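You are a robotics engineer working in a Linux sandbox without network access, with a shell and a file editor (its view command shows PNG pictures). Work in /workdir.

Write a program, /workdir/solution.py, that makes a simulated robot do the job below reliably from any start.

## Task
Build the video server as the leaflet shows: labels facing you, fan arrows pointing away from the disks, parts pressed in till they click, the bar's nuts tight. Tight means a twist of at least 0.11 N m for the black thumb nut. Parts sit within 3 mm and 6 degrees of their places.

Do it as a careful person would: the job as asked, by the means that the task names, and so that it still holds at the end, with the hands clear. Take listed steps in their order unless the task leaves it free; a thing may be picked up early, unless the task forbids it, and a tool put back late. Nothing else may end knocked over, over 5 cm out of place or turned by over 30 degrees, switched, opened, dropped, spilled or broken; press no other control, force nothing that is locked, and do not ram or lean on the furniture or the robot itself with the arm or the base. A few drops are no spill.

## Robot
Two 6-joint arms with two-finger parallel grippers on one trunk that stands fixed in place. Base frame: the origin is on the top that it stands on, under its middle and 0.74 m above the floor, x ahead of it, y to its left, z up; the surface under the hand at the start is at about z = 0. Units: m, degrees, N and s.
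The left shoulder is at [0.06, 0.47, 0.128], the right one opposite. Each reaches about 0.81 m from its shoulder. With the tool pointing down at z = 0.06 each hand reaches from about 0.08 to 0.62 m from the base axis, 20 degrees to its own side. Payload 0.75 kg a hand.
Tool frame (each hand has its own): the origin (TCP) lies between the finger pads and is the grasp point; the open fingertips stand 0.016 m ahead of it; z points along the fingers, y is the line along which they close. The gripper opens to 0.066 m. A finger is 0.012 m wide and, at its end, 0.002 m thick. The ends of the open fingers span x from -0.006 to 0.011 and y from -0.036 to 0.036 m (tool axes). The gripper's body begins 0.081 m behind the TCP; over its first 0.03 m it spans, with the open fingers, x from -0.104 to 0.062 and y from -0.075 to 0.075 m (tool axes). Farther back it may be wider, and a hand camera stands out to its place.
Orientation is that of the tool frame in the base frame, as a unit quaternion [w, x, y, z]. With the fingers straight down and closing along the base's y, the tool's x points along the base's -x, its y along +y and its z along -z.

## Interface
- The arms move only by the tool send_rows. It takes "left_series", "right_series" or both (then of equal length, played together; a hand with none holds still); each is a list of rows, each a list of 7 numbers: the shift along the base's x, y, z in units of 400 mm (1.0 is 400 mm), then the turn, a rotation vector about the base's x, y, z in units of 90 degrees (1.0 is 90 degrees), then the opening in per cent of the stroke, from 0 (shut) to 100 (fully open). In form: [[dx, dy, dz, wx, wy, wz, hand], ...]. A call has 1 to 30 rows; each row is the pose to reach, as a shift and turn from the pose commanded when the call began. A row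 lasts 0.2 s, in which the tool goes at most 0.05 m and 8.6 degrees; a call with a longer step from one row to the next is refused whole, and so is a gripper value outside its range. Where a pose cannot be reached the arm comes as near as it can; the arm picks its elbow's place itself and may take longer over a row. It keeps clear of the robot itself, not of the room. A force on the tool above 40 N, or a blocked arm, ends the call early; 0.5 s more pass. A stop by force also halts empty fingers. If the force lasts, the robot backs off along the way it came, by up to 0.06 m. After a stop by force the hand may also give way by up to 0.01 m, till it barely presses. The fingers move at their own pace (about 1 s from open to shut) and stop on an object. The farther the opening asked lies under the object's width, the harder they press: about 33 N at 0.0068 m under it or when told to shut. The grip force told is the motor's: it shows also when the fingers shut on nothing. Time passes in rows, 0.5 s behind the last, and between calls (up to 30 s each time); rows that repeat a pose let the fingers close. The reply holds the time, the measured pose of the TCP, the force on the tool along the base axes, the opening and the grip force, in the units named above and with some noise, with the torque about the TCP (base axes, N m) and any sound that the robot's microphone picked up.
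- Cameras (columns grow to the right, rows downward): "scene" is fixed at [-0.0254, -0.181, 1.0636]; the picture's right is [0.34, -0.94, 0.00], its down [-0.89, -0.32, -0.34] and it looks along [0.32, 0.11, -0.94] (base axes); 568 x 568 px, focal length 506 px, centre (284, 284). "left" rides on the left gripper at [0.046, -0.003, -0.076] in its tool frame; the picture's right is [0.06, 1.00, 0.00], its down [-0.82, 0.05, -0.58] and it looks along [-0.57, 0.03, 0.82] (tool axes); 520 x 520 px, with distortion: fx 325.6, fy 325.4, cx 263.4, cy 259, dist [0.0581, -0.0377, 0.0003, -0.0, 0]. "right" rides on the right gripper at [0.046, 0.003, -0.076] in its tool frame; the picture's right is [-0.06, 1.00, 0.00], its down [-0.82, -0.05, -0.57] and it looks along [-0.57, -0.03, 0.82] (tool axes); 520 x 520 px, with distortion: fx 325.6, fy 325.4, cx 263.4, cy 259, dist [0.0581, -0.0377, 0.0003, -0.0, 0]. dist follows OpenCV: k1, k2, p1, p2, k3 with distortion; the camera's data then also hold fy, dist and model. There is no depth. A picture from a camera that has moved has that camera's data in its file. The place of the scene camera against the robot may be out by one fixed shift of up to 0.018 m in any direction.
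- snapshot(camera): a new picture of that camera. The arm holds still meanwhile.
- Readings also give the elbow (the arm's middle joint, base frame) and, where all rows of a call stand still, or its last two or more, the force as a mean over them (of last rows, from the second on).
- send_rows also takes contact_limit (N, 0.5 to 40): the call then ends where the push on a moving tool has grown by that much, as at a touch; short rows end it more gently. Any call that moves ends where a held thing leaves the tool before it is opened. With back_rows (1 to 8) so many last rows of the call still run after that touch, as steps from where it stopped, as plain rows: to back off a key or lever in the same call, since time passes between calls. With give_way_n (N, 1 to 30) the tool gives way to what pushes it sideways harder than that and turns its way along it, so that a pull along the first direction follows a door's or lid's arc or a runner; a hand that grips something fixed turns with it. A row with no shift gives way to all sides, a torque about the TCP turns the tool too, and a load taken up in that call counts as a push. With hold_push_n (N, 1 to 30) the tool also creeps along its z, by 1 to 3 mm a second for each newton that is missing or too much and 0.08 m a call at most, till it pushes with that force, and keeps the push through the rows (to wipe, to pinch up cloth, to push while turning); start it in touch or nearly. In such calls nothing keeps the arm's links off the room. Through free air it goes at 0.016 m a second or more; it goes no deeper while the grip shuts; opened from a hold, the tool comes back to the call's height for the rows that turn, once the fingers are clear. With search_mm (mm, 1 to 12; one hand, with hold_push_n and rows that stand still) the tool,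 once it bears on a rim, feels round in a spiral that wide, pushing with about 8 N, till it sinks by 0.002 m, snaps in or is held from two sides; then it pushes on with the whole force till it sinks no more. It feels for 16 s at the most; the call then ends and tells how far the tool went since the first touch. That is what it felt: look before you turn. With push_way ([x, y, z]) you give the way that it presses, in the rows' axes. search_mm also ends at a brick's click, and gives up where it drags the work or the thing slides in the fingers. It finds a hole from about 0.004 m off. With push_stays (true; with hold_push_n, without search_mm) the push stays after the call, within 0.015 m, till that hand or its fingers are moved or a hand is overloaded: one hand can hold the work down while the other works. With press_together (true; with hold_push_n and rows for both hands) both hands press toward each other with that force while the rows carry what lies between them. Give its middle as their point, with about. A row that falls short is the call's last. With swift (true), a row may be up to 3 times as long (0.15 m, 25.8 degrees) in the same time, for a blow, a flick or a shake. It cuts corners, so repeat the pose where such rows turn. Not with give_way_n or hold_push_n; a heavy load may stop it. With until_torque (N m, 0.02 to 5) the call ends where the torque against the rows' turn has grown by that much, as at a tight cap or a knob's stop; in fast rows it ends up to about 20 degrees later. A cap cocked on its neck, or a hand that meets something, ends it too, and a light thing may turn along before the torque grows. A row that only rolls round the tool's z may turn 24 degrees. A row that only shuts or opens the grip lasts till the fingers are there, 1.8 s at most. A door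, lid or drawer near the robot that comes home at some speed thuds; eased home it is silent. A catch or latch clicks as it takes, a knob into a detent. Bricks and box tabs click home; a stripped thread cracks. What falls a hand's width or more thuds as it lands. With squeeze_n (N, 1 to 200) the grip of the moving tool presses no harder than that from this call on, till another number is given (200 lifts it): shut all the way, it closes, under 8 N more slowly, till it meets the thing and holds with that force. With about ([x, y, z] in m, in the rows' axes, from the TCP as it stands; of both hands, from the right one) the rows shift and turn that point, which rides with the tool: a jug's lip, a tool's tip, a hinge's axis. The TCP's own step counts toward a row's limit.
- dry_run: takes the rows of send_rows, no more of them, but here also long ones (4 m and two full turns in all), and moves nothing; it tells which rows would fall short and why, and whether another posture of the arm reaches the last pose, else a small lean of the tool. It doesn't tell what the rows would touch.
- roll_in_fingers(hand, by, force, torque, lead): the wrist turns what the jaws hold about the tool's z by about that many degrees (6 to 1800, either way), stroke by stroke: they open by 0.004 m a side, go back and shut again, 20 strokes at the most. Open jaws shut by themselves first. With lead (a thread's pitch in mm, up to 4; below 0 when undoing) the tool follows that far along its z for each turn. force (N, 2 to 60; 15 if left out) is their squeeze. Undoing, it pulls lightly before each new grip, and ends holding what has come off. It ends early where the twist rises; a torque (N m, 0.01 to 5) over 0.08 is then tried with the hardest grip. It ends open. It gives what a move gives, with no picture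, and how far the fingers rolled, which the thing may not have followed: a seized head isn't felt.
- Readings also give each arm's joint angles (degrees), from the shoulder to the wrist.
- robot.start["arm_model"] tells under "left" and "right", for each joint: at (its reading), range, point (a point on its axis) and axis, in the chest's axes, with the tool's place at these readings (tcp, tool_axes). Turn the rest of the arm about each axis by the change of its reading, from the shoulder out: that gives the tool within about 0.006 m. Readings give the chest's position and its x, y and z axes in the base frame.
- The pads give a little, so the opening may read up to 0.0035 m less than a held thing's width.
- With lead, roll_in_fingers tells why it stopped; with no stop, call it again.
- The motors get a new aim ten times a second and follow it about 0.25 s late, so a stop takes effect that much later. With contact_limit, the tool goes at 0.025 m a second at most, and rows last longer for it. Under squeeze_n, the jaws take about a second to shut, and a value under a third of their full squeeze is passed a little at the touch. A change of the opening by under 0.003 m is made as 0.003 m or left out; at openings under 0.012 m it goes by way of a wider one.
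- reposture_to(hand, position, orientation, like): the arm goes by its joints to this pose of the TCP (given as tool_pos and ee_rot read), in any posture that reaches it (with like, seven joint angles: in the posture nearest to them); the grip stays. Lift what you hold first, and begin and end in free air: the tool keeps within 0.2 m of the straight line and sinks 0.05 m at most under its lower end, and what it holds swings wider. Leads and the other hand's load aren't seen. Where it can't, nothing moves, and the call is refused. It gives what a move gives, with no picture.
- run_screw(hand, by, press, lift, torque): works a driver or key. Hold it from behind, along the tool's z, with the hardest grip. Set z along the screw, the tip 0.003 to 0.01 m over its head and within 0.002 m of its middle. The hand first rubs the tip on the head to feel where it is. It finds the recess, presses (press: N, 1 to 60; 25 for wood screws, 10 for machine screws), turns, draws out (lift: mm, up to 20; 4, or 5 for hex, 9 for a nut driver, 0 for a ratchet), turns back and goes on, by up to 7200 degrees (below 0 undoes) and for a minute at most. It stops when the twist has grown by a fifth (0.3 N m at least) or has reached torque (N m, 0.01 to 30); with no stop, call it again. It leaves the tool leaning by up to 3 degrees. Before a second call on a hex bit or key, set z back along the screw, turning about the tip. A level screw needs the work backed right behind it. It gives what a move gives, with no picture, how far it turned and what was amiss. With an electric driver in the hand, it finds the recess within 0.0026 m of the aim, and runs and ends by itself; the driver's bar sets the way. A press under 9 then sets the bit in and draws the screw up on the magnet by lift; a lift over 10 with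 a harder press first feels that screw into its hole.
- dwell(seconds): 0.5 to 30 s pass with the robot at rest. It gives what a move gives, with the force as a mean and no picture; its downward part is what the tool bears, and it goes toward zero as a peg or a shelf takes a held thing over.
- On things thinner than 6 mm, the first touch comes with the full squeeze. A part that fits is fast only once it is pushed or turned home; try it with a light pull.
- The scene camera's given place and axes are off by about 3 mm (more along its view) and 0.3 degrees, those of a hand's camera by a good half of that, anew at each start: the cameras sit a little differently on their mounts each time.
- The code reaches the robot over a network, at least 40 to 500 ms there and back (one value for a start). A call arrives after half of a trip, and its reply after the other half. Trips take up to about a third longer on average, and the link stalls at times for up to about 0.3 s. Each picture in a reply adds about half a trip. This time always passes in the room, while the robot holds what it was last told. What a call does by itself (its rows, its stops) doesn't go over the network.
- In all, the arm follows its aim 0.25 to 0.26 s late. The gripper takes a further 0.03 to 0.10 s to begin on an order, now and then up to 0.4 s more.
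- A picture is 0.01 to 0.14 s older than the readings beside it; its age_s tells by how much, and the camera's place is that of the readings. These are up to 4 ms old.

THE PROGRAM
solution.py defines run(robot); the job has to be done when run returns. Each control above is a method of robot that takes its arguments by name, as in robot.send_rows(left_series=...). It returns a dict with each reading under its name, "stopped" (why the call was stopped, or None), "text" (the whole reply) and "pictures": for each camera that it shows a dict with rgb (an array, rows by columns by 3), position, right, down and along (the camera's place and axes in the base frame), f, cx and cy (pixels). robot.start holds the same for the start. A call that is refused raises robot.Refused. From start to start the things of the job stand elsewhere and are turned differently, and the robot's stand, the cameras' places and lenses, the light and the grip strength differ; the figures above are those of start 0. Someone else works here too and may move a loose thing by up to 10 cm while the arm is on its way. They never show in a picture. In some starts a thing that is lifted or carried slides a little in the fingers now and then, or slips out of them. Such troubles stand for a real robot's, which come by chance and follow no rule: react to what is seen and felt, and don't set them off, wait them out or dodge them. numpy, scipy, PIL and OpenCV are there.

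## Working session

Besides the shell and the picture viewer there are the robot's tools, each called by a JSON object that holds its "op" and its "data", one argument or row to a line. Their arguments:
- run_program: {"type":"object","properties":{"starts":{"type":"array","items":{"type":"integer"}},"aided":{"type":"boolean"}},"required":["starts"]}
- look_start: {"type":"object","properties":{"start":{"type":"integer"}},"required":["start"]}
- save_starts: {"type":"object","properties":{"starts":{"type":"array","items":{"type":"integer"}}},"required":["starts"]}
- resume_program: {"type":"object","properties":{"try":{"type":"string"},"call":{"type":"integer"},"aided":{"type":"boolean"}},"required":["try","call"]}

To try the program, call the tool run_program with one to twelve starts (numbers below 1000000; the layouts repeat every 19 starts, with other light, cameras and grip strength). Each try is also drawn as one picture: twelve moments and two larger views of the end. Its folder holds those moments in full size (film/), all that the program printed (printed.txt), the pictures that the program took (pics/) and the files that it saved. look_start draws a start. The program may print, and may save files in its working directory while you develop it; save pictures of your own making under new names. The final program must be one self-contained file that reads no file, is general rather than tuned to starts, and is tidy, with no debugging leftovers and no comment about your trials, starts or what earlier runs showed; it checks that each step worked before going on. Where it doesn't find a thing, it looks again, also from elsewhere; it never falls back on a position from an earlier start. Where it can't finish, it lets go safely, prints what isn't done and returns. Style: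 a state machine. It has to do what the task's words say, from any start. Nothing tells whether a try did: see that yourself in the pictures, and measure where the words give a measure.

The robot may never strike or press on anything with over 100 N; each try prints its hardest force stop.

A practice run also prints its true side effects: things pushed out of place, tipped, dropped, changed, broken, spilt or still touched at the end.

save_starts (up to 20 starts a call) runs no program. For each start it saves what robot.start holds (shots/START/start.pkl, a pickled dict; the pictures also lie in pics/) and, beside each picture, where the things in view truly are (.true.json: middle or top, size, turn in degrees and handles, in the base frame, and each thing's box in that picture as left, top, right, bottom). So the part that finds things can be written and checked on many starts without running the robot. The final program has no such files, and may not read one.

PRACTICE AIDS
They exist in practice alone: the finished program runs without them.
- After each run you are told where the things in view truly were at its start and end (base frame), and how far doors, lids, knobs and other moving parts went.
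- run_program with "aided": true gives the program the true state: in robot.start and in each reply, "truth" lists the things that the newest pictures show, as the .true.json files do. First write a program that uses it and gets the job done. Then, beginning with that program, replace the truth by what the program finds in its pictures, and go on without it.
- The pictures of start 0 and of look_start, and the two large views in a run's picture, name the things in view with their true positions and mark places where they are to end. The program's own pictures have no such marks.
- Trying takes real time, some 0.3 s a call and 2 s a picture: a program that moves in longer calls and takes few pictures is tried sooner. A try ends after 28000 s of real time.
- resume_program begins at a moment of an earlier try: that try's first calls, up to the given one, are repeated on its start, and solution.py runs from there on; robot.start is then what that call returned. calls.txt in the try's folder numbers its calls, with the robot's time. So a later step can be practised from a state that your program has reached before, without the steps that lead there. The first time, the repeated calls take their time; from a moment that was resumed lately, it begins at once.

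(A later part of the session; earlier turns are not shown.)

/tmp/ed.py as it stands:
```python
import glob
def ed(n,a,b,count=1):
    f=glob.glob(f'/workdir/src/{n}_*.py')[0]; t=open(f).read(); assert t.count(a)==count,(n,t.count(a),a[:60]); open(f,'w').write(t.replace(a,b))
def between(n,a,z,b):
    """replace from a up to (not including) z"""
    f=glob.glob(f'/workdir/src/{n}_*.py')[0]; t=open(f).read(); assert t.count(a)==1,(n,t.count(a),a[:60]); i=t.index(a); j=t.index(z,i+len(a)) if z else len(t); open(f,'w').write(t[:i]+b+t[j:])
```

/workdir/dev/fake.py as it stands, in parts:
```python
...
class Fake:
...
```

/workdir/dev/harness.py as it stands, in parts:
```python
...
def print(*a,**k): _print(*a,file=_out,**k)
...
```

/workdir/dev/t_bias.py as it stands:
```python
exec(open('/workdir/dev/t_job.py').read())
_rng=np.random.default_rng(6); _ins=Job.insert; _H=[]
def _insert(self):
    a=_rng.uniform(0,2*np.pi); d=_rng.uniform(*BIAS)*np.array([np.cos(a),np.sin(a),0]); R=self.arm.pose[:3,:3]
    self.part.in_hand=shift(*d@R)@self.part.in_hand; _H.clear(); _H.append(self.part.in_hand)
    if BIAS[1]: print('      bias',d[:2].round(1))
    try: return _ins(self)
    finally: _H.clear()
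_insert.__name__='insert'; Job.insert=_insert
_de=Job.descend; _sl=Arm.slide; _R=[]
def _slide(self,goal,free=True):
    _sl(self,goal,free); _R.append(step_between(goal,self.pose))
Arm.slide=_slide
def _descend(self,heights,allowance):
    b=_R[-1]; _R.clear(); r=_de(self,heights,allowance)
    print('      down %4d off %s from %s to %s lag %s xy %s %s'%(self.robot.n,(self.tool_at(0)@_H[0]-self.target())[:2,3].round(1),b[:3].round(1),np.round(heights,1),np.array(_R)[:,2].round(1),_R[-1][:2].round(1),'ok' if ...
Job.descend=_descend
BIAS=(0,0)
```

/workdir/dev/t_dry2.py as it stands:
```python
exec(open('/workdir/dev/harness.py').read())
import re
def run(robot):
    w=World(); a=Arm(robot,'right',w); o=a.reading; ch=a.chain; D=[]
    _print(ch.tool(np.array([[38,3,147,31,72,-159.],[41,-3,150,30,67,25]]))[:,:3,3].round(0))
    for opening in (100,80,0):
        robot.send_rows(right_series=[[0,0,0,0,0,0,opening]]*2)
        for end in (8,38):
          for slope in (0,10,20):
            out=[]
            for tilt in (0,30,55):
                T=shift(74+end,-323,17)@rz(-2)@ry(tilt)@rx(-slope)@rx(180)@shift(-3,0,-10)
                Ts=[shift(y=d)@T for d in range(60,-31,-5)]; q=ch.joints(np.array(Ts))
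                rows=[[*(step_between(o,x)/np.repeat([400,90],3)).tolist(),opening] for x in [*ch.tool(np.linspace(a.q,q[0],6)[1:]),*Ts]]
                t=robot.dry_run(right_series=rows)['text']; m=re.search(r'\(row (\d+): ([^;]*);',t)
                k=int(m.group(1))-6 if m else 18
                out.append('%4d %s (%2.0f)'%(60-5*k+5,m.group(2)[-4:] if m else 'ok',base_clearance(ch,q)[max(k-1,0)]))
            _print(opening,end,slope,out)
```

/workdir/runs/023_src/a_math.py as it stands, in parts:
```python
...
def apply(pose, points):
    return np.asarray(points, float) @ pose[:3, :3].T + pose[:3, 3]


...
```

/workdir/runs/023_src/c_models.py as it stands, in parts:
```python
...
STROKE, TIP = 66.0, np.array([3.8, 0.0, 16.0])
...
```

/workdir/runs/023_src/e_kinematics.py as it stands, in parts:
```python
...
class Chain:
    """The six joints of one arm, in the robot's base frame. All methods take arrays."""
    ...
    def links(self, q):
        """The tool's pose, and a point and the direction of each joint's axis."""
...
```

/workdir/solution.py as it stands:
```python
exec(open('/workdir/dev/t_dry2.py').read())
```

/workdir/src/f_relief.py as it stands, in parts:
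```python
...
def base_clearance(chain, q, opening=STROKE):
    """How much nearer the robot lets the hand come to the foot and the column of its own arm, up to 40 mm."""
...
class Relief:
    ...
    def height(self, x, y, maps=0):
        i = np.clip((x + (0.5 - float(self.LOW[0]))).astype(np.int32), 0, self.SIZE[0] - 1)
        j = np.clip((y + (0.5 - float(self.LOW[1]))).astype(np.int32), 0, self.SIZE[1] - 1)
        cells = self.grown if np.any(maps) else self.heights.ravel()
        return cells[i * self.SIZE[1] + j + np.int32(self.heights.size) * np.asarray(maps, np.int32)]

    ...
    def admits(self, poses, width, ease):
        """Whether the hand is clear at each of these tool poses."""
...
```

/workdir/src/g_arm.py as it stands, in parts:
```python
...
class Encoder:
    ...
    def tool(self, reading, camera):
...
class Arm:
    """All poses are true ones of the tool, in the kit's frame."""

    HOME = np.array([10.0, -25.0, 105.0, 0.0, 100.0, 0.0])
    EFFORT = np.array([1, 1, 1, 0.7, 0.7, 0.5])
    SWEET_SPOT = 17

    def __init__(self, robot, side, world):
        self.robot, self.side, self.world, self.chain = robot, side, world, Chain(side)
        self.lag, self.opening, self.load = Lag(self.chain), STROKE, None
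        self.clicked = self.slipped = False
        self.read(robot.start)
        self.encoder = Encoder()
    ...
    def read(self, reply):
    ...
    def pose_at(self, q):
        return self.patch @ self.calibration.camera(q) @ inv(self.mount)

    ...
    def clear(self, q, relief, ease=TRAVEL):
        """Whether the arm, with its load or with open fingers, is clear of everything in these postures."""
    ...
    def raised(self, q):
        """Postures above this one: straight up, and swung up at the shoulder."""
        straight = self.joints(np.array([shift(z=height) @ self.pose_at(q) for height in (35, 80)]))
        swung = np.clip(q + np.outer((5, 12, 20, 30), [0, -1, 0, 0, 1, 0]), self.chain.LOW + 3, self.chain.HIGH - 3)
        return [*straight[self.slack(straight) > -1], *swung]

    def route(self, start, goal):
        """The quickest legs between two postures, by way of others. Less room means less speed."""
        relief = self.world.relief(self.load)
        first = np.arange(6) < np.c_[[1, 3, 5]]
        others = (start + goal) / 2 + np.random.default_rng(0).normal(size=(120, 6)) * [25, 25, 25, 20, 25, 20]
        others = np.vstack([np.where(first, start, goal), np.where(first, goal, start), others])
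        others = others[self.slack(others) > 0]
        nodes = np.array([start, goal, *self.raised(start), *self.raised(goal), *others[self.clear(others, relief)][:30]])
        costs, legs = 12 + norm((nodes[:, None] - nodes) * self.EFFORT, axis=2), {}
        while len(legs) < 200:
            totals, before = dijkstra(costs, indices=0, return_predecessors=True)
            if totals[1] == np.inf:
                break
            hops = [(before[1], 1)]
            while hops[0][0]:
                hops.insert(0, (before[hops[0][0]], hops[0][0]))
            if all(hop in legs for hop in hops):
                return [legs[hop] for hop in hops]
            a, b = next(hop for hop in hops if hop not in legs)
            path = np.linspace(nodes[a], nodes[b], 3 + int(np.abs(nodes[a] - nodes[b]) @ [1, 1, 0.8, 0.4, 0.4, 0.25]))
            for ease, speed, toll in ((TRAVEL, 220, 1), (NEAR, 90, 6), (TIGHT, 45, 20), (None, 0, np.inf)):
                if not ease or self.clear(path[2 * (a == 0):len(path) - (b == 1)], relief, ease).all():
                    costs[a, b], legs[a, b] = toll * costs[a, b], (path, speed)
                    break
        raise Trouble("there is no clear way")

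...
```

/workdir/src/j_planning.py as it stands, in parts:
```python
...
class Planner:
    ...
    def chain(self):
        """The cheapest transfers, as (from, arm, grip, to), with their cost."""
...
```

```bash
cd /workdir; cat > /tmp/dbg.py <<'E'
import sys,time,traceback,os
exec(open('/workdir/dev/lib.py').read()); exec(open('/workdir/dev/fake.py').read())
R=Fake(int(sys.argv[1])); job=Job(R); job.steps=job.steps[int(sys.argv[2]):int(sys.argv[3])]
_r=Arm.route
def r(self,start,goal):
    try: return _r(self,start,goal)
    except Trouble:
        relief=self.world.relief(self.load)
        for nm,q in (('start',start),('goal',goal)):
            Q=np.array([q,*self.raised(q)]); P=self.pose_at(Q)
            _, joints, _ = self.chain.links(Q + self.calibration.offsets)
            forearm = apply(self.calibration.base, np.linspace(joints[:, 2], joints[:, 3], 8)); h = relief.height(forearm[..., 0], forearm[..., 1], 5)
            w=self.width if self.load else STROKE
            print(nm,q.round(),P[0,:3,3].round(),'\n  hand',[relief.admits(P,w,e).astype(int) for e in (TIGHT,NEAR,TRAVEL)],'\n  fore',(forearm[...,2]-45-h).min(0).round(),forearm[-1,0].round(),'\n  all',[self.clear(Q,relief,e).astype(int) for e in (TIGHT,NEAR,TRAVEL)],'base',base_clearance(self.chain,Q,w).round())
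        raise
Arm.route=r
job.run()
E
python /tmp/dbg.py 11 6 9 2>&1 | head -60 & python /tmp/dbg.py 18 6 7 > /tmp/o2.txt 2>&1; wait; cat /tmp/o2.txt; sed -n 140,193p src/c_models.py
```

```text
   FAKE: power module put down, moves 1.2 mm 0.2 deg
   FAKE: power module let go in seat off 5.6 mm 0.0 deg 
The power module is in.
   FAKE: case fan put down, moves 0.1 mm 0.2 deg
start [ -12.   33.   94.   53.   75. -126.] [ 220. -378.   43.] 
  hand [array([1, 1, 1, 1, 1, 1, 1]), array([1, 1, 1, 1, 1, 1, 1]), array([0, 0, 0, 0, 0, 0, 1])] 
  fore [120. 155. 200. 159. 213. 272. 209.] [ 221. -536.  165.] 
  all [array([1, 1, 1, 1, 1, 1, 1]), array([1, 1, 1, 1, 1, 1, 1]), array([0, 0, 0, 0, 0, 0, 1])] base [40. 40. 40. 40. 40. 40. 40.]
goal [ 49.  17. 101.  38.  38. 115.] [ 42. -17. 102.] 
  hand [array([1, 1, 1, 1, 1, 1, 1]), array([1, 1, 1, 1, 1, 1, 1]), array([1, 1, 1, 1, 1, 1, 1])] 
  fore [148. 183. 228. 183. 207. 210. 219.] [  42. -138.  261.] 
  all [array([1, 1, 1, 1, 1, 1, 1]), array([1, 1, 1, 1, 1, 1, 1]), array([1, 1, 1, 1, 1, 1, 1])] base [40. 40. 40. 40. 40. 40. 40.]
Trouble in carry: there is no clear way
start [ -12.   32.   94.   52.   76. -124.] [ 220. -377.   57.] 
  hand [array([1, 1, 1, 1, 1, 1, 1]), array([1, 1, 1, 1, 1, 1, 1]), array([0, 0, 0, 0, 0, 0, 1])] 
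  fore [133. 168. 213. 173. 226. 272. 211.] [ 221. -536.  178.] 
  all [array([1, 1, 1, 1, 1, 1, 1]), array([1, 1, 1, 1, 1, 1, 1]), array([0, 0, 0, 0, 0, 0, 1])] base [40. 40. 40. 40. 40. 40. 40.]
goal [ 49.  17. 101.  38.  38. 115.] [ 42. -17. 102.] 
  hand [array([1, 1, 1, 1, 1, 1, 1]), array([1, 1, 1, 1, 1, 1, 1]), array([1, 1, 1, 1, 1, 1, 1])] 
  fore [147. 182. 227. 182. 207. 210. 219.] [  41. -138.  260.] 
  all [array([1, 1, 1, 1, 1, 1, 1]), array([1, 1, 1, 1, 1, 1, 1]), array([1, 1, 1, 1, 1, 1, 1])] base [40. 40. 40. 40. 40. 40. 40.]
Trouble in carry: there is no clear way
   FAKE: case fan put down, moves 0.1 mm 0.2 deg
   FAKE: case fan let go in seat off 0.9 mm 0.0 deg 
The case fan is in.
   FAKE: case fan put down, moves 0.1 mm 0.1 deg
start [ -12.   33.   95.   53.   75. -126.] [ 220. -378.   45.] 
  hand [array([1, 1, 1, 1, 1, 1, 1]), array([1, 1, 1, 1, 1, 1, 1]), array([0, 0, 0, 0, 0, 0, 1])] 
  fore [120. 155. 200. 160. 214. 273. 209.] [ 220. -537.  165.] 
  all [array([1, 1, 1, 1, 1, 1, 1]), array([1, 1, 1, 1, 1, 1, 1]), array([0, 0, 0, 0, 0, 0, 1])] base [40. 40. 40. 40. 40. 40. 40.]
goal [ 59.   9. 113.  36.  30. 123.] [-42. -18. 102.] 
  hand [array([1, 1, 1, 1, 1, 1, 1]), array([1, 1, 1, 1, 1, 1, 1]), array([1, 1, 1, 1, 1, 1, 1])] 
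  fore [148. 183. 210. 179. 202. 202. 211.] [ -42. -139.  261.] 
  all [array([1, 1, 1, 1, 1, 1, 1]), array([1, 1, 1, 1, 1, 1, 1]), array([1, 1, 1, 1, 1, 1, 1])] base [40. 40. 40. 40. 40. 40. 40.]
Trouble in carry: there is no clear way
start [ -12.   32.   94.   53.   76. -124.] [ 219. -377.   58.] 
  hand [array([1, 1, 1, 1, 1, 1, 1]), array([1, 1, 1, 1, 1, 1, 1]), array([0, 0, 0, 0, 0, 0, 1])] 
  fore [133. 168. 213. 173. 226. 285. 211.] [ 220. -537.  178.] 
  all [array([1, 1, 1, 1, 1, 1, 1]), array([1, 1, 1, 1, 1, 1, 1]), array([0, 0, 0, 0, 0, 0, 1])] base [40. 40. 40. 40. 40. 40. 40.]
goal [ 59.   9. 113.  36.  30. 123.] [-42. -18. 102.] 
  hand [array([1, 1, 1, 1, 1, 1, 1]), array([1, 1, 1, 1, 1, 1, 1]), array([1, 1, 1, 1, 1, 1, 1])] 
  fore [148. 183. 210. 179. 202. 202. 212.] [ -42. -139.  261.] 
  all [array([1, 1, 1, 1, 1, 1, 1]), array([1, 1, 1, 1, 1, 1, 1]), array([1, 1, 1, 1, 1, 1, 1])] base [40. 40. 40. 40. 40. 40. 40.]
Trouble in carry: there is no clear way
start [ -12.   30.   94.   52.   77. -122.] [ 219. -377.   71.] 
  hand [array([1, 1, 1, 1, 1, 1, 1]), array([1, 1, 1, 1, 1, 1, 1]), array([0, 0, 0, 0, 0, 0, 1])] 
  fore [147. 182. 227. 186. 239. 298. 213.] [ 220. -536.  192.] 
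  all [array([1, 1, 1, 1, 1, 1, 1]), array([1, 1, 1, 1, 1, 1, 1]), array([0, 0, 0, 0, 0, 0, 1])] base [40. 40. 40. 40. 40. 40. 40.]
goal [ 64.  20. 103.  33.  77.  51.] [-168.  -80.   71.] 
  hand [array([1, 1, 1, 1, 1, 1, 1]), array([1, 1, 1, 1, 1, 1, 1]), array([1, 1, 1, 1, 1, 1, 1])] 
  fore [140. 171. 211. 172. 200. 204. 215.] [-47. -80. 230.] 
  all [array([1, 1, 1, 1, 1, 1, 1]), array([1, 1, 1, 1, 1, 1, 1]), array([1, 1, 1, 1, 1, 1, 1])] base [40. 40. 40. 40. 40. 40. 40.]
Trouble in carry: there is no clear way
   FAKE: case fan put down, moves 0.1 mm 0.1 deg
   FAKE: case fan let go in seat off 0.9 mm 0.1 deg 
The case fan is in.
   FAKE: power module put down, moves 0.9 mm 0.1 deg
start [  1.   8. 109.  25.  39. -20.] [ 214. -380.  103.] 
  hand [array([1, 1, 1, 1, 1, 1, 1]), array([1, 1, 1, 1, 1, 1, 1]), array([1, 1, 1, 1, 1, 1, 1])] 
  fore [203. 208. 201. 194. 205. 207. 213.] [ 136. -438.  278.] 
  all [array([1, 1, 1, 1, 1, 1, 1]), array([1, 1, 1, 1, 1, 1, 1]), array([1, 1, 1, 1, 1, 1, 1])] base [40. 40. 40. 40. 40. 40. 40.]
goal [ -11.   23.   97.   58.   67. -113.] [ 236. -376.  104.] 
  hand [array([1, 1, 1, 1, 1, 1, 1]), array([1, 1, 1, 1, 1, 1, 1]), array([0, 0, 0, 0, 1, 1, 1])] 
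  fore [181. 216. 261. 218. 268. 210. 216.] [ 195. -529.  226.] 
  all [array([1, 1, 1, 1, 1, 1, 1]), array([1, 1, 1, 1, 1, 1, 1]), array([0, 0, 0, 0, 1, 1, 1])] base [40. 40. 40. 40. 40. 40. 40.]
Trouble in approach: there is no clear way
start [  1.   8. 109.  24.  39. -20.] [ 215. -380.  104.] 
  hand [array([1, 1, 1, 1, 1, 1, 1]), array([1, 1, 1, 1, 1, 1, 1]), array([1, 1, 1, 1, 1, 1, 1])] 
  fore [203. 208. 201. 194. 205. 207. 213.] [ 137. -438.  279.] 
  all [array([1, 1, 1, 1, 1, 1, 1]), array([1, 1, 1, 1, 1, 1, 1]), array([1, 1, 1, 1, 1, 1, 1])] base [40. 40. 40. 40. 40. 40. 40.]
goal [ -11.   23.   97.   58.   67. -113.] [ 237. -375.  104.] 
  hand [array([1, 1, 1, 1, 1, 1, 1]), array([1, 1, 1, 1, 1, 1, 1]), array([0, 0, 0, 0, 1, 1, 1])] 
  fore [181. 216. 261. 218. 268. 210. 216.] [ 195. -528.  226.] 
  all [array([1, 1, 1, 1, 1, 1, 1]), array([1, 1, 1, 1, 1, 1, 1]), array([0, 0, 0, 0, 1, 1, 1])] base [40. 40. 40. 40. 40. 40. 40.]
Trouble in approach: there is no clear way
   FAKE: power module put down, moves 0.2 mm 0.2 deg
   FAKE: power module let go in seat off 5.6 mm 0.1 deg 
The power module is in.
LEAFLET = Shape([prism([(0, 0), (144, 263), (147, 261), (4, 0)], (-212, 212), (175, 165, 150), axis=1)], 3.0,
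                [box((4, 175), (-212, 212), (0, 3), UNKNOWN)])
LEAFLET_PLACE = shift(200, 10, 0)
UNSURVEYED = Shape([], plain=[box((-480, 540), (-720, 720), (0, 95), UNKNOWN),
                              prism([(165, 0), (325, 300), (540, 300), (540, 0)], (-270, 290), UNKNOWN, axis=1)])
WALLS = Shape([], plain=[box((0, 160), (-100, 1400), (0, 500), UNKNOWN), box((-900, 0), (-160, 0), (0, 500), UNKNOWN)])
WALLS_PLACE = shift(385, -585, 0)

# The robot's own mounts, in its base frame.
STAND = Shape([], plain=[rod((0, 0), 100, (0, 110), UNKNOWN), rod((-10, 0), 55, (0, 500), UNKNOWN),
                         *(solid for y in (-470, 470) for solid in (
                             rod((60, y), 215, (0, 15), UNKNOWN), rod((60, y), 140, (0, 170), UNKNOWN)))])


# ----------------------------------------------------------------------------
# The hand, in the tool frame
# ----------------------------------------------------------------------------

STROKE, TIP = 66.0, np.array([3.8, 0.0, 16.0])
FINGER_SECTIONS = ((16, -0.9, 8.5, -0.1, 0.5), (-20, -14.1, 20.4, 3.6, 18), (-40, -22, 27, 5.5, 24),
                   (-52, -25, 30, 6, 25), (-78, -22, 25, 6, 25))


def finger_solids(width, colour, grown=0.0):
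    solids = []
    for side in (-1, 1):
        rings = [[(x, side * (width / 2 + y), z) for x, y in
                  ((low - grown, inner - grown), (high + grown, inner - grown),
                   (high + grown, outer + grown), (low - grown, outer + grown))]
                 for z, low, high, inner, outer in FINGER_SECTIONS]
        solids += [Solid(a, b, colour) for a, b in zip(rings, rings[1:])]
    return solids


@functools.lru_cache(32)
def finger_mask(width):
    """The fingers as something that hides what lies behind them."""
    return Shape([], plain=finger_solids(width, UNKNOWN, grown=0.5))


def fingertip_shape(width):
    """The fingers with edges to fit at their ends."""
    ends = finger_solids(width, BLACK)[::len(FINGER_SECTIONS) - 1]
    return Shape(ends, 1.0, finger_solids(width + 1, UNKNOWN)[1:len(FINGER_SECTIONS) - 1]
                 + finger_solids(width + 1, UNKNOWN)[len(FINGER_SECTIONS):])


HAND_BODY = [box((-21, 25), (-76, 76), (-101, -76), BLACK), box((25, 62), (-13, 13), (-95, -74), BLACK),
             box((-40, 14), (-25, 25), (-140, -88), BLACK), box((-42, 40), (-35, 35), (-215, -135), BLACK),
             prism([(-110, -97), (-92, -97), (-40, -118), (-40, -136), (-78, -141), (-120, -122)],
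                   (-25, 25), BLACK, axis=1)]
BACKDROP = Body(Shape([], plain=[box((-400, 400), (-400, 400), (60, 70), (170, 180, 185))]), np.eye(4))
```

```bash
cd /workdir; cat > /tmp/e1.py <<'E'
exec(open('/tmp/ed.py').read())
ed('g','''        others = np.vstack([np.where(first, start, goal), np.where(first, goal, start), others])
''','''        others = np.vstack([np.c_[[self.HUB] * 2, [start[5], goal[5]]],
                            np.where(first, start, goal), np.where(first, goal, start), others])
''')
ed('g','''    HOME = np.array([10.0, -25.0, 105.0, 0.0, 100.0, 0.0])
''','''    HOME, HUB = np.array([10.0, -25.0, 105.0, 0.0, 100.0, 0.0]), np.array([35.0, -5.0, 95.0, 0.0, 80.0])
''')
ed('g','while len(legs) < 200:','while len(legs) < 400:')
E
python /tmp/e1.py; python /tmp/dbg.py 11 6 9 2>&1 | head -60 & python /tmp/dbg.py 18 6 7 > /tmp/o2.txt 2>&1; wait; cat /tmp/o2.txt; python - <<'E'
exec(open('/workdir/dev/lib.py').read())
c=Chain('right'); print(c.tool(np.array([35,-5,95,0,80,0.]))[:3].round(1), c.tool(Arm.HOME)[:3].round(1))
E
```

```text
   FAKE: power module put down, moves 1.2 mm 0.2 deg
   FAKE: power module let go in seat off 5.6 mm 0.0 deg 
The power module is in.
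   FAKE: case fan put down, moves 0.1 mm 0.2 deg
   FAKE: case fan let go in seat off 0.9 mm 0.0 deg 
The case fan is in.
   FAKE: case fan put down, moves 0.8 mm 0.2 deg
   FAKE: case fan let go in seat off 1.4 mm 0.1 deg 
The case fan is in.
   FAKE: power module put down, moves 0.9 mm 0.1 deg
   FAKE: power module let go in seat off 5.6 mm 0.1 deg 
The power module is in.
[[  -0.8   -0.6    0.1  361.3]
 [  -0.6    0.8    0.1 -259. ]
 [  -0.2    0.    -1.   235.4]] [[  -1.    -0.2    0.   279.2]
 [  -0.2    1.     0.  -431.3]
 [  -0.     0.    -1.   277.5]]
```

```bash
cd /workdir; echo "exec(open('/workdir/dev/t_bias.py').read())" > solution.py; cp -r src runs/028_src
```

```text
(no output)
```

{"op": "run_program", "data": {
  "starts": [100,87,103,94]
}}

```text
start 100: the program ran to its end; ended at 1226 s after 805 calls; force stops 0; side effects: none; picture: runs/028_start100/film.png
truly, at the start (base frame, m): disk clamp bar middle [0.295, 0.235, 0.02], turned -90.0 degrees; heat sink middle [0.415, -0.175, 0.022], turned -90.0 degrees; red disk drive middle [0.28, 0.335, 0.046], turned -90.0 degrees; yellow disk drive middle [0.37, 0.335, 0.046], turned -90.0 degrees; green disk drive middle [0.235, 0.335, 0.046], turned -90.0 degrees; blue disk drive middle [0.325, 0.335, 0.046], turned -90.0 degrees; black thumb nut middle [0.493, 0.331, 0.006], turned 143.0 degrees; case fan middle [0.322, -0.383, 0.017], turned -90.0 degrees; push pin middle [0.419, -0.028, 0.015], turned -98.0 degrees; black thumb nut middle [0.529, 0.291, 0.006], turned -83.0 degrees; case fan middle [0.537, -0.252, 0.013], turned -99.0 degrees; push pin middle [0.468, -0.337, 0.007], turned 15.0 degrees; memory module middle [0.23, -0.275, 0.023], turned -90.0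 degrees; memory module middle [0.272, -0.275, 0.023], turned -90.0 degrees; camera power card middle [0.317, -0.28, 0.034], turned -90.0 degrees; power module middle [0.074, -0.323, 0.013], turned -2.0 degrees
truly, at the end (base frame, m): disk clamp bar middle [0.284, 0.114, 0.096], turned -90.0 degrees; heat sink middle [0.221, -0.06, 0.034], turned -89.0 degrees; red disk drive middle [0.231, 0.114, 0.055], turned -90.0 degrees; yellow disk drive middle [0.267, 0.114, 0.055], turned -90.0 degrees; green disk drive middle [0.303, 0.114, 0.055], turned -90.0 degrees; blue disk drive middle [0.339, 0.114, 0.055], turned -90.0 degrees; black thumb nut middle [0.201, 0.114, 0.105], turned -153.0 degrees; case fan middle [0.243, 0.024, 0.045], turned -90.0 degrees; push pin middle [0.221, -0.096, 0.03], turned 56.0 degrees; black thumb nut middle [0.369, 0.114, 0.105], turned -167.0 degrees; case fan middle [0.327, 0.024, 0.045], turned -90.0 degrees; push pin middle [0.221, -0.024, 0.03], turned 129.0 degrees; memory module middle [0.297, -0.06, 0.033], turned -90.0 degrees; memory module middle [0.269, -0.06, 0.033], turned -90.0 degrees; camera power card middle [0.327, -0.06, 0.044], turned -90.0 degrees; power module middle [0.362, -0.06, 0.04], turned -90.0 degrees
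left 0 setbacks 0 cpu 51 rss 590

start 87: the program ran to its end; ended at 1012 s after 801 calls; force stops 0; side effects: none; picture: runs/028_start87/film.png
truly, at the start (base frame, m): disk clamp bar middle [0.294, 0.185, 0.02], turned -90.0 degrees; heat sink middle [0.414, -0.225, 0.022], turned -90.0 degrees; red disk drive middle [0.279, 0.285, 0.046], turned -90.0 degrees; yellow disk drive middle [0.368, 0.285, 0.046], turned -90.0 degrees; green disk drive middle [0.234, 0.285, 0.046], turned -90.0 degrees; blue disk drive middle [0.324, 0.285, 0.046], turned -90.0 degrees; case fan middle [0.538, -0.38, 0.013], turned 40.0 degrees; black thumb nut middle [0.414, 0.146, 0.014], turned 93.0 degrees; case fan middle [0.369, -0.476, 0.013], turned 8.0 degrees; memory module middle [0.23, -0.325, 0.023], turned -90.0 degrees; memory module middle [0.272, -0.325, 0.023], turned -90.0 degrees; camera power card middle [0.317, -0.33, 0.034], turned -90.0 degrees; power module middle [0.076, -0.313, 0.013], turned 143.0 degrees; video server chassis middle [0.284, -0.017, 0.058], turned -90.0 degrees; video server kit board middle [0.304, -0.02, 0.017], turned -90.0 degrees; yellow cloth middle [0.288, 0.447, 0.019], its own corners [[0.176, 0.462, 0.005], [0.217, 0.435, 0.001], [0.35, 0.388, 0.001], [0.343, 0.546, 0.002]], 23% lying open
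truly, at the end (base frame, m): disk clamp bar middle [0.284, 0.065, 0.096], turned -90.0 degrees; heat sink middle [0.221, -0.11, 0.034], turned -89.0 degrees; red disk drive middle [0.23, 0.064, 0.055], turned -90.0 degrees; green disk drive middle [0.302, 0.064, 0.055], turned -90.0 degrees; blue disk drive middle [0.338, 0.064, 0.055], turned -90.0 degrees; black thumb nut middle [0.368, 0.064, 0.105], turned -63.0 degrees; case fan middle [0.326, -0.026, 0.045], turned -90.0 degrees; black thumb nut middle [0.2, 0.064, 0.105], turned 122.0 degrees; case fan middle [0.242, -0.026, 0.045], turned -90.0 degrees; memory module middle [0.296, -0.11, 0.034], turned -90.0 degrees; memory module middle [0.268, -0.109, 0.034], turned -90.0 degrees; camera power card middle [0.326, -0.11, 0.044], turned -90.0 degrees; power module middle [0.362, -0.11, 0.04], turned -90.0 degrees; yellow cloth middle [0.288, 0.447, 0.019], its own corners [[0.176, 0.462, 0.005], [0.217, 0.435, 0.001], [0.35, 0.388, 0.001], [0.343, 0.546, 0.002]], 23% lying open; green cloth middle [0.453, 0.445, 0.018], its own corners [[0.503, 0.54, 0.001], [0.489, 0.413, 0.002], [0.508, 0.344, 0.001], [0.382, 0.503, 0.001]], 29% lying open
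left 0 setbacks 0 cpu 42 rss 558

start 103: the program ran to its end; ended at 1027 s after 717 calls; force stops 0; side effects: none; picture: runs/028_start103/film.png
truly, at the start (base frame, m): disk clamp bar middle [0.345, 0.235, 0.02], turned -90.0 degrees; heat sink middle [0.463, -0.208, 0.022], turned -111.0 degrees; red disk drive middle [0.33, 0.335, 0.046], turned -90.0 degrees; yellow disk drive middle [0.42, 0.335, 0.046], turned -90.0 degrees; green disk drive middle [0.285, 0.335, 0.046], turned -90.0 degrees; blue disk drive middle [0.375, 0.335, 0.046], turned -90.0 degrees; black thumb nut middle [0.499, 0.178, 0.014], turned 93.0 degrees; case fan middle [0.28, -0.175, 0.038], turned -90.0 degrees; black thumb nut middle [0.629, 0.241, 0.006], turned 6.0 degrees; case fan middle [0.223, -0.343, 0.021], turned -124.0 degrees; memory module middle [0.28, -0.275, 0.023], turned -90.0 degrees; memory module middle [0.322, -0.275, 0.023], turned -90.0 degrees; camera power card middle [0.367, -0.28, 0.034], turned -90.0 degrees; power module middle [0.32, -0.379, 0.013], turned 7.0 degrees; video server chassis middle [0.335, 0.033, 0.058], turned -90.0 degrees; video server kit board middle [0.355, 0.03, 0.017], turned -90.0 degrees
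truly, at the end (base frame, m): disk clamp bar middle [0.333, 0.115, 0.096], turned -90.0 degrees; heat sink middle [0.27, -0.059, 0.034], turned -90.0 degrees; red disk drive middle [0.28, 0.114, 0.055], turned -90.0 degrees; yellow disk drive middle [0.316, 0.114, 0.055], turned -90.0 degrees; green disk drive middle [0.352, 0.114, 0.055], turned -90.0 degrees; blue disk drive middle [0.388, 0.115, 0.055], turned -90.0 degrees; black thumb nut middle [0.25, 0.114, 0.105], turned 164.0 degrees; case fan middle [0.376, 0.025, 0.045], turned -90.0 degrees; black thumb nut middle [0.418, 0.115, 0.105], turned 179.0 degrees; case fan middle [0.292, 0.024, 0.045], turned -89.0 degrees; memory module middle [0.346, -0.06, 0.033], turned -90.0 degrees; memory module middle [0.318, -0.06, 0.033], turned -90.0 degrees; camera power card middle [0.376, -0.059, 0.044], turned -90.0 degrees; power module middle [0.411, -0.059, 0.04], turned -90.0 degrees; yellow cloth middle [0.338, 0.497, 0.019], its own corners [[0.226, 0.512, 0.005], [0.267, 0.485, 0.001], [0.4, 0.438, 0.001], [0.393, 0.596, 0.002]], 23% lying open; green cloth middle [0.503, 0.495, 0.018], its own corners [[0.553, 0.59, 0.001], [0.539, 0.463, 0.003], [0.558, 0.393, 0.001], [0.432, 0.553, 0.001]], 29% lying open
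left 0 setbacks 0 cpu 39 rss 501

start 94: the program ran to its end; ended at 1234 s after 899 calls; force stops 2, the hardest at 40 N; side effects: none; picture: runs/028_start94/film.png
truly, at the start (base frame, m): disk clamp bar middle [0.295, 0.185, 0.02], turned -90.0 degrees; heat sink middle [0.415, -0.225, 0.022], turned -90.0 degrees; red disk drive middle [0.28, 0.285, 0.046], turned -90.0 degrees; yellow disk drive middle [0.37, 0.285, 0.046], turned -90.0 degrees; green disk drive middle [0.235, 0.285, 0.046], turned -90.0 degrees; blue disk drive middle [0.325, 0.285, 0.046], turned -90.0 degrees; black thumb nut middle [0.174, 0.312, 0.014], turned 133.0 degrees; case fan middle [0.344, -0.424, 0.017], turned -90.0 degrees; push pin middle [0.219, -0.415, 0.006], turned -59.0 degrees; black thumb nut middle [0.424, 0.152, 0.014], turned -179.0 degrees; case fan middle [0.446, -0.125, 0.021], turned -179.0 degrees; push pin middle [0.459, -0.43, 0.007], turned -104.0 degrees; memory module middle [0.23, -0.325, 0.023], turned -90.0 degrees; memory module middle [0.272, -0.325, 0.023], turned -90.0 degrees; camera power card middle [0.317, -0.33, 0.034], turned -90.0 degrees; power module middle [0.502, -0.344, 0.013], turned 119.0 degrees
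truly, at the end (base frame, m): disk clamp bar middle [0.285, 0.064, 0.096], turned -90.0 degrees; heat sink middle [0.221, -0.11, 0.034], turned -90.0 degrees; red disk drive middle [0.231, 0.064, 0.055], turned -90.0 degrees; yellow disk drive middle [0.267, 0.064, 0.055], turned -90.0 degrees; green disk drive middle [0.303, 0.064, 0.055], turned -90.0 degrees; blue disk drive middle [0.339, 0.064, 0.055], turned -90.0 degrees; black thumb nut middle [0.369, 0.064, 0.105], turned -100.0 degrees; case fan middle [0.243, -0.026, 0.045], turned -90.0 degrees; push pin middle [0.221, -0.074, 0.03], turned -33.0 degrees; black thumb nut middle [0.201, 0.064, 0.105], turned -141.0 degrees; case fan middle [0.327, -0.026, 0.045], turned -89.0 degrees; push pin middle [0.221, -0.146, 0.031], turned 36.0 degrees; memory module middle [0.297, -0.11, 0.034], turned -90.0 degrees; memory module middle [0.269, -0.11, 0.033], turned -90.0 degrees; camera power card middle [0.327, -0.11, 0.044], turned -90.0 degrees; power module middle [0.362, -0.11, 0.041], turned -90.0 degrees
left 0 setbacks 0 cpu 51 rss 494
```

```bash
cd /workdir; for s in 100 87 103 94; do echo "== $s"; awk '$1 ~ /^[0-9]+$/ {n=$1} /Trouble|not found|Not done/ {print n,$0}' runs/028_start$s/out.txt | cut -c1-200; grep -ac "is in\." runs/028_start$s/out.txt; done; ls runs/028_start94; cat runs/028_start94/printed.txt | tail -5
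```

```text
== 100
267 Trouble in carry: the arm was stopped: stopped in row 6 (right hand): the held thing left the tool; the commanded pose is now the measured one
419 Trouble in carry: the arm was stopped: stopped in row 6 (left hand): the held thing left the tool; the commanded pose is now the measured one
527 Trouble in carry: the arm was stopped: stopped in row 5 (left hand): the held thing left the tool; the commanded pose is now the measured one
540 Trouble in carry: the arm was stopped: stopped in row 7 (left hand): the held thing left the tool; the commanded pose is now the measured one
16
== 87
16
== 103
16
== 94
66 Trouble in grasp: the arm was stopped: fell short
164 Trouble in grasp: the arm was stopped: stopped (right hand): the force on the tool passed its limit at 40 N (the readings are from after the stop); the commanded pose is now the measured one
175 Trouble in grasp: the arm was stopped: stopped (right hand): the force on the tool passed its limit at 40 N (the readings are from after the stop); the commanded pose is now the measured one
580 Trouble in carry: the arm was stopped: stopped in row 5 (left hand): the held thing left the tool; the commanded pose is now the measured one
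16
calls.txt
film
film.png
log.pkl
o0041_see.jpg
o0048_load.jpg
o0062_see.jpg
o0070_see.jpg
o0090_see.jpg
o0100_load.jpg
o0106_see.jpg
o0118_load.jpg
o0137_see.jpg
o0144_load.jpg
o0154_see.jpg
o0156_see.jpg
o0168_see.jpg
o0170_see.jpg
o0179_see.jpg
o0181_see.jpg
o0196_load.jpg
o0202_see.jpg
o0205_see.jpg
o0218_load.jpg
o0233_see.jpg
o0240_load.jpg
o0256_see.jpg
o0258_see.jpg
o0265_load.jpg
o0292_see.jpg
o0299_load.jpg
o0320_see.jpg
o0330_load.jpg
o0336_see.jpg
o0346_load.jpg
o0352_see.jpg
o0363_load.jpg
o0373_see.jpg
o0375_see.jpg
o0377_see.jpg
o0390_load.jpg
o0396_see.jpg
o0405_load.jpg
o0407_load.jpg
o0424_see.jpg
o0426_see.jpg
o0433_load.jpg
o0439_see.jpg
o0446_load.jpg
o0466_see.jpg
o0472_load.jpg
o0488_see.jpg
o0495_load.jpg
o0539_see.jpg
o0546_load.jpg
o0566_see.jpg
o0587_see.jpg
o0595_load.jpg
o0616_see.jpg
o0629_load.jpg
o0641_see.jpg
o0651_load.jpg
o0766_see.jpg
o0777_load.jpg
out.txt
pics
printed.txt
solution.py
left 0 setbacks 0 cpu 51 rss 494
```

```bash
cd /workdir; cat /tmp/brief.sh; /tmp/brief.sh 028_start100 245 300 190; echo; /tmp/brief.sh 028_start100 405 440 190; echo; /tmp/brief.sh 028_start100 512 575 190
```

```text
#!/bin/bash
# brief.sh run from to
awk -v a=$2 -v b=$3 '$1 ~ /^[0-9]+$/ {n=$1} n>=a && n<=b' /workdir/runs/$1/out.txt | grep -v "^      [a-z]* [a-z].* share .* ev \|Not done\|release  \|check  \| is in\|! None | snap\|^      ? " | sed 's/cpu  0\../ /; s/  */ /g; s/clicked/c/; s/ ev \[0.\]//; s/stopped in row//; s/; the comm.*|\(.*|\)/\1/' | cut -c1-${4:-125}
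 253 376.5 r insert height 8.0 miss [ 0.6 -0.5 -0. -0.1 -0.1 -0.1] c False F [2.0, 1.7, 8.5]
 254 379.0 r press height 1.2 miss [-0.2 -0.2 -0. -0.3 0.1 -0. ] c True F [0.5, 2.6, 15.8]
 259 385.7 cpu 1.0 r plan power module right w46 ->spot [-240. -200. 46.] cost 34.0 tilt 45/45 q [[35, 5, 143, 28, 74, -160], [76, 21, 101, 24, 99, 26]]
 261 392.4 r approach power module [-211. -353. 13.9] up [ 1. -0. -0.] share 1.00 ev [ 0. -82. -46. -144.]
 266 398.8 r grasp width 46.5 miss [-0.6 -0.3 -0.5 -4.2 0.2 3.7]
 !  6 (right hand): the held thing left the tool None | []
 267 401.2 r carry share 1.00 in hand [ 0.1 0. -0.7 0. 0.1 0. ] ev [ 0. -82. -46. -144.]
Trouble in carry: the arm was stopped:  6 (right hand): the held thing left the tool; the commanded pose is now the measured one
 270 405.1 r recover 
 272 407.3 r search missing {} at [-209.75 -345.7 ]
 274 411.3 r examine power module [-210.4 -358.3 13.5] up [ 1. 0. -0.] share 0.00 ev [ 0. -49. 0. -38.]
 276 414.2 r search missing {} at [-209.75 -345.7 ]
 278 417.4 r examine power module [-237.2 -283.6 13.5] up [1. 0. 0.02] share 1.00 ev [ 0. -113. -44. -161.]
 278 417.4 cpu 1.0 r plan power module right w46 ->spot [-240. 160. 46.] cost 23.3 tilt 45/45 q [[127, 10, 138, -35, 70, -30], [86, 40, 74, 32, 28, -41]]
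 280 423.1 r approach power module [-237. -283.2 14.1] up [ 1. -0. 0.] share 1.00 ev [ 0. -158. -44. -206.]
 285 429.5 r grasp width 45.3 miss [-0.1 0.5 -0.3 0.2 -0.2 0.3]
 288 442.9 cpu 2.5 r carry share 0.91 in hand [ 0.2 -0.1 0.6 -0.1 -0.7 -0.1] ev [ 0. -158. -44. -206.]
 289 444.4 r set_down height 0.5 miss [-2.9 0. -0. 0.1 0.3 0.1] c False F [-0.5, -3.6, 5.6]
 292 449.0 cpu 1.0 r plan power module left w26 ->spot [-240. -200. 23.] cost 12.6 tilt 53/38 q [[120, 23, 113, -37, 88, -32], [89, 42, 70, 17, 33, -32]]
 295 461.6 l approach power module [-242.6 160.5 47. ] up [0. 1. 0.01] share 0.97 ev [ 0. -158. -44. -206.]
 299 466.8 l grasp width 25.5 miss [-0.1 0.3 -0.7 0.2 0.1 -0.1]

 408 660.2 r plan red disk left w15 ->seat [-54. 84. 56.] cost 1.8 tilt 2/0 q [[32, -10, 129, -1, 63, -61], [65, 13, 100, -2, 68, -27]]
 411 669.0 l approach red disk [ -6.2 305.3 47.7] up [-0.03 0. 1. ] share 0.77 ev [ 54. -107.]
 418 677.4 l grasp width 14.4 miss [-0.1 -0.4 -0.4 -0.2 -0. 0. ]
 !  6 (left hand): the held thing left the tool None | []
 419 679.7 l carry share 0.77 in hand [ 0.5 0. -0.4 0. 0.2 0. ] ev [ 54. -107.]
Trouble in carry: the arm was stopped:  6 (left hand): the held thing left the tool; the commanded pose is now the measured one
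 422 683.2 l recover 
 424 685.0 l search missing {} at [ -5.22 304.16]
 424 685.0 l plan red disk left w15 ->seat [-54. 84. 56.] cost 1.7 tilt 0/0 q [[33, -11, 131, -2, 61, -60], [65, 13, 100, -3, 68, -27]]
 426 687.4 l approach red disk [ -5. 304.6 46.8] up [ 0. -0. 1.] share 0.80 ev [ 25. -25.]
 430 692.8 l grasp width 14.4 miss [ 0.4 0.5 -1.5 -0.1 -0. 0. ]
 432 697.8 l carry share 0.97 in hand [ 0.4 0.1 -2.3 0.1 0.7 0.1] ev [ 25. -25.]
 down 439 off [0. 0.] from [ 0.2 -0.2 -0.7] to [30.8 28.6 26.3] lag [-1. 0. 0.3] xy [0. 0.2] ok
 down 442 off [0. 0.] from [0. 0.2 0.3] to [17.7 9.2 0.6] lag [0.2 0.4 1.4] xy [-0.3 0.2] ok

 514 806.7 l insert height 2.1 miss [ 0.6 0.3 0. -0.1 0.1 0.1] c False F [3.5, -4.5, 8.5]
 515 809.5 l press height 1.1 miss [ 0.1 -0. 0. -0.2 -0. -0. ] c True F [-0.4, 0.1, 28.2]
 520 814.9 l plan disk clamp bar left w18 ->seat [ 0. 84. 97.] cost 0.2 tilt 0/0 q [[45, 8, 120, -2, 52, 43], [58, 16, 92, -3, 73, 56]]
 522 819.8 l approach disk clamp bar [ 10.1 205.5 20.1] up [-0. -0. 1.] share 0.92
 526 825.1 l grasp width 16.8 miss [ 0. -0.3 -0.7 -0.3 -0. -0.5]
 !  5 (left hand): the held thing left the tool None | []
 527 827.3 l carry share 0.92 in hand [ 0. 0. -0.7 0. 0. 0. ]
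Trouble in carry: the arm was stopped:  5 (left hand): the held thing left the tool; the commanded pose is now the measured one
 530 830.8 l recover 
 532 832.8 l search missing {} at [ 10.82 202.17]
 532 832.8 l plan disk clamp bar left w18 ->seat [ 0. 84. 97.] cost 1.7 tilt 0/0 q [[46, 8, 120, -3, 53, 43], [58, 16, 92, -3, 73, 56]]
 534 835.3 l approach disk clamp bar [ 10.1 202.8 20.1] up [0. 0. 1.] share 0.94
 539 841.6 l grasp width 16.8 miss [-0.7 0.1 -1.6 -0. 0.3 -0.3]
 !  7 (left hand): the held thing left the tool None | []
 540 844.1 l carry share 0.94 in hand [-0.8 0. -1.6 0. -0.3 0. ]
Trouble in carry: the arm was stopped:  7 (left hand): the held thing left the tool; the commanded pose is now the measured one
 543 847.5 l recover 
 545 849.3 l search missing {} at [ 10.82 202.17]
 545 849.3 l plan disk clamp bar left w18 ->seat [ 0. 84. 97.] cost 1.7 tilt 0/0 q [[46, 8, 120, -3, 52, 43], [58, 16, 92, -3, 73, 56]]
 moved tray [-1.5 -1.4 -0.5]
 547 851.9 l approach disk clamp bar [ 11.1 200.6 20.1] up [0.01 0. 1. ] share 0.93
 552 858.0 l grasp width 16.8 miss [-0.2 0. -1. 0.1 0.1 0. ]
 554 862.0 l carry share 0.72 in hand [-0.4 0.1 -1.7 -0.1 0.3 0. ]
 down 565 off [0. 0.] from [-0.2 0.1 0.1] to [12.6 10.4 8.1] lag [ 0.2 -0. -0.4] xy [ 0.2 -0.2] ok
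 down 566 off [0. 0.] from [ 0.2 -0.2 -0.4] to [-1.5] lag [1.3] xy [-0.1 0. ] ok
 566 874.5 l insert height -0.2 miss [-0.1 0. -0. 0.1 0.1 -0.1] c False F [0.3, -0.1, 10.1]
 571 880.0 l plan thumb nut left w20 ->seat [-84. 84. 105.] cost 0.0 tilt 0/0 q [[19, 28, 91, -2, 62, 3], [69, 8, 101, -3, 71, 157]]
 573 884.1 l approach thumb nut [209.7 300.5 6.3] up [-0. 0. 1.] share 0.88
```

```bash
cd /workdir; /tmp/brief.sh 028_start94 55 75 220; echo; /tmp/brief.sh 028_start94 150 222 220; echo; /tmp/brief.sh 028_start94 560 600 190
```

```text
 55 85.7 r insert height -0.2 miss [ 0.1 0.7 0. 0. 0.1 -0. ] c False F [0.3, 0.8, 5.4]
 60 90.4 r plan push pin right w21 ->spot [-240. -120. 7.] cost 25.6 tilt 25/5 q [[-8, -8, 150, 27, 55, 36], [92, 7, 126, 4, 41, -13]]
 62 97.2 r approach push pin [ -65.6 -395.4 6.4] up [ 0.86 -0.51 0.02] share 1.00
 ! None | None | ["right hand out of reach, approached as far as the arm can: row 1 (row 1: the arm would meet the robot's body; short by 0"]
 66 101.7 r grasp width 29.0 miss [-0.1 0.3 4.2 -0.3 0.3 0.1]
Trouble in grasp: the arm was stopped: fell short
 68 103.9 r recover 
 68 103.9 r plan push pin right w21 ->spot [ 160. -440. 7.] cost 20.0 tilt 0/0 q [[4, 19, 106, 3, 53, 20], [0, 17, 110, 3, 52, 1]]
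 70 108.0 r approach push pin [ 174.7 -410.2 6.6] up [ 1. -0. -0.] share 0.00
 72 110.5 r search missing {'push pin': 1} at [ 174.73 -410.17]
 74 112.8 r search missing {'push pin': 1} at [ 174.49 -411.48]

 154 233.7 r examine push pin [ -65.7 -395.7 5.3] up [ 0.87 -0.5 0.02] share 1.00
 154 233.7 r plan push pin right w13 ->spot [-240. -120. 7.] cost 29.4 tilt 15/0 q [[2, -14, 152, 21, 48, -41], [94, 8, 122, 3, 48, -100]]
 156 237.4 r approach push pin [ -65.4 -395. 4.8] up [ 0.96 -0.27 0.04] share 0.97
 ! stopped (right hand): the force on the tool passed its limit at 40 N (the readings are fro | None | []
 164 245.5 r grasp width 17.6 miss [ 0.3 -0.1 4. 0.3 -0.1 -0.2]
Trouble in grasp: the arm was stopped: stopped (right hand): the force on the tool passed its limit at 40 N (the readings are from after the stop); the commanded pose is now the measured one
 166 247.6 r recover 
 168 249.3 r examine push pin [ -66.2 -394.6 5.8] up [ 0.97 -0.25 0.03] share 0.99
 168 249.3 r plan push pin right w13 ->spot [-180. -80. 7.] cost 29.5 tilt 16/8 q [[5, -11, 149, 16, 53, 147], [85, 11, 119, -2, 42, 30]]
 170 255.9 r approach push pin [ -66.3 -394.8 6. ] up [ 0.97 -0.25 -0.01] share 0.91
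 ! stopped (right hand): the force on the tool passed its limit at 40 N (the readings are fro | None | []
 175 261.7 r grasp width 17.4 miss [-0.3 0.1 4.5 0.3 0.1 0.6]
Trouble in grasp: the arm was stopped: stopped (right hand): the force on the tool passed its limit at 40 N (the readings are from after the stop); the commanded pose is now the measured one
 177 263.9 r recover 
 179 266.0 r examine push pin [ -65.8 -394.7 6.1] up [ 0.96 -0.26 0. ] share 0.99
 179 266.0 r plan push pin right w13 ->spot [-240. -120. 7.] cost 29.1 tilt 10/10 q [[21, -11, 148, 1, 52, -9], [100, 8, 124, -11, 47, -85]]
 181 272.4 r approach push pin [ -65.8 -395. 6.3] up [1. 0. 0.] share 0.96
 193 284.4 r grasp width 11.3 miss [-0.1 0.2 -0.3 0.2 0.3 0.1]
 196 292.4 r carry share 0.62 in hand [-0.1 -0.3 -0.1 0.1 -0.9 -0.3]
 197 293.8 r set_down height -0.2 miss [-2.9 0.4 0.1 0. 0.5 -0.3] c False F [-0.9, -0.7, 19.2]
 202 299.2 r examine push pin [-243.4 -118.1 6.5] up [1. 0. 0.] share 0.99
 202 299.2 r plan push pin right w13 ->seat [-64. -54. 30.] cost 6.6 tilt 52/38 q [[123, 22, 122, -51, 68, 144], [79, 41, 72, -20, 96, -37]]
 206 310.2 r approach push pin [-242.4 -118.5 6.4] up [ 1. 0. -0.] share 0.86
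 215 319.0 r grasp width 11.3 miss [-0.6 0. 1.3 0.2 -0.4 0.5]
 218 328.3 r carry share 0.83 in hand [-0.4 -0. 1.4 -0. -1. -0. ]
 down 225 off [0. 0.] from [-0.3 0.1 -0.2] to [2] lag [3.4] xy [0.3 0.1] NO
 !  3 (right hand): it sank and bears again, or is held from two sides; the com | snap | []

 564 795.3 l plan blue disk left w15 ->seat [54. 84. 56.] cost 1.7 tilt 1/0 q [[36, -1, 120, 0, 59, -51], [56, 29, 74, 1, 75, -32]]
 566 798.1 l approach blue disk [ 39.9 304.9 46.7] up [0. 0. 1.] share 0.80 ev [ 84. -61.]
 579 810.9 l grasp width 14.5 miss [-0.3 0. 0.2 -0.1 0.1 -0.1]
 !  5 (left hand): the held thing left the tool None | []
 580 813.0 l carry share 0.80 in hand [0. 0. 0.2 0. 0.1 0. ] ev [ 84. -61.]
Trouble in carry: the arm was stopped:  5 (left hand): the held thing left the tool; the commanded pose is now the measured one
 583 816.2 l recover 
 585 817.9 l search missing {} at [ 40.07 304.45]
 585 817.9 l plan blue disk left w15 ->seat [54. 84. 56.] cost 1.7 tilt 1/0 q [[36, -1, 121, 1, 58, -52], [56, 29, 74, 1, 75, -31]]
 587 820.0 l approach blue disk [ 39.3 305.5 46.9] up [ 0.01 -0.01 1. ] share 0.84 ev [ 24. -27.]
 593 826.7 l grasp width 14.5 miss [-0.4 0.5 -1.4 0.1 -0. -0.1]
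 595 831.9 l carry share 0.94 in hand [ 0.3 -0. -2.1 -0.2 1. -0. ] ev [ 24. -27.]
 down 605 off [0. 0.] from [-0.7 -0.3 -0.2] to [30.8 28.6 26.3] lag [-0.5 -0.3 1.1] xy [0.3 0.2] ok
 down 608 off [0. 0.] from [0.3 0.2 1.1] to [17.7 9.2 0.6] lag [-0.1 -0.6 1.4] xy [0.2 0.2] ok
```

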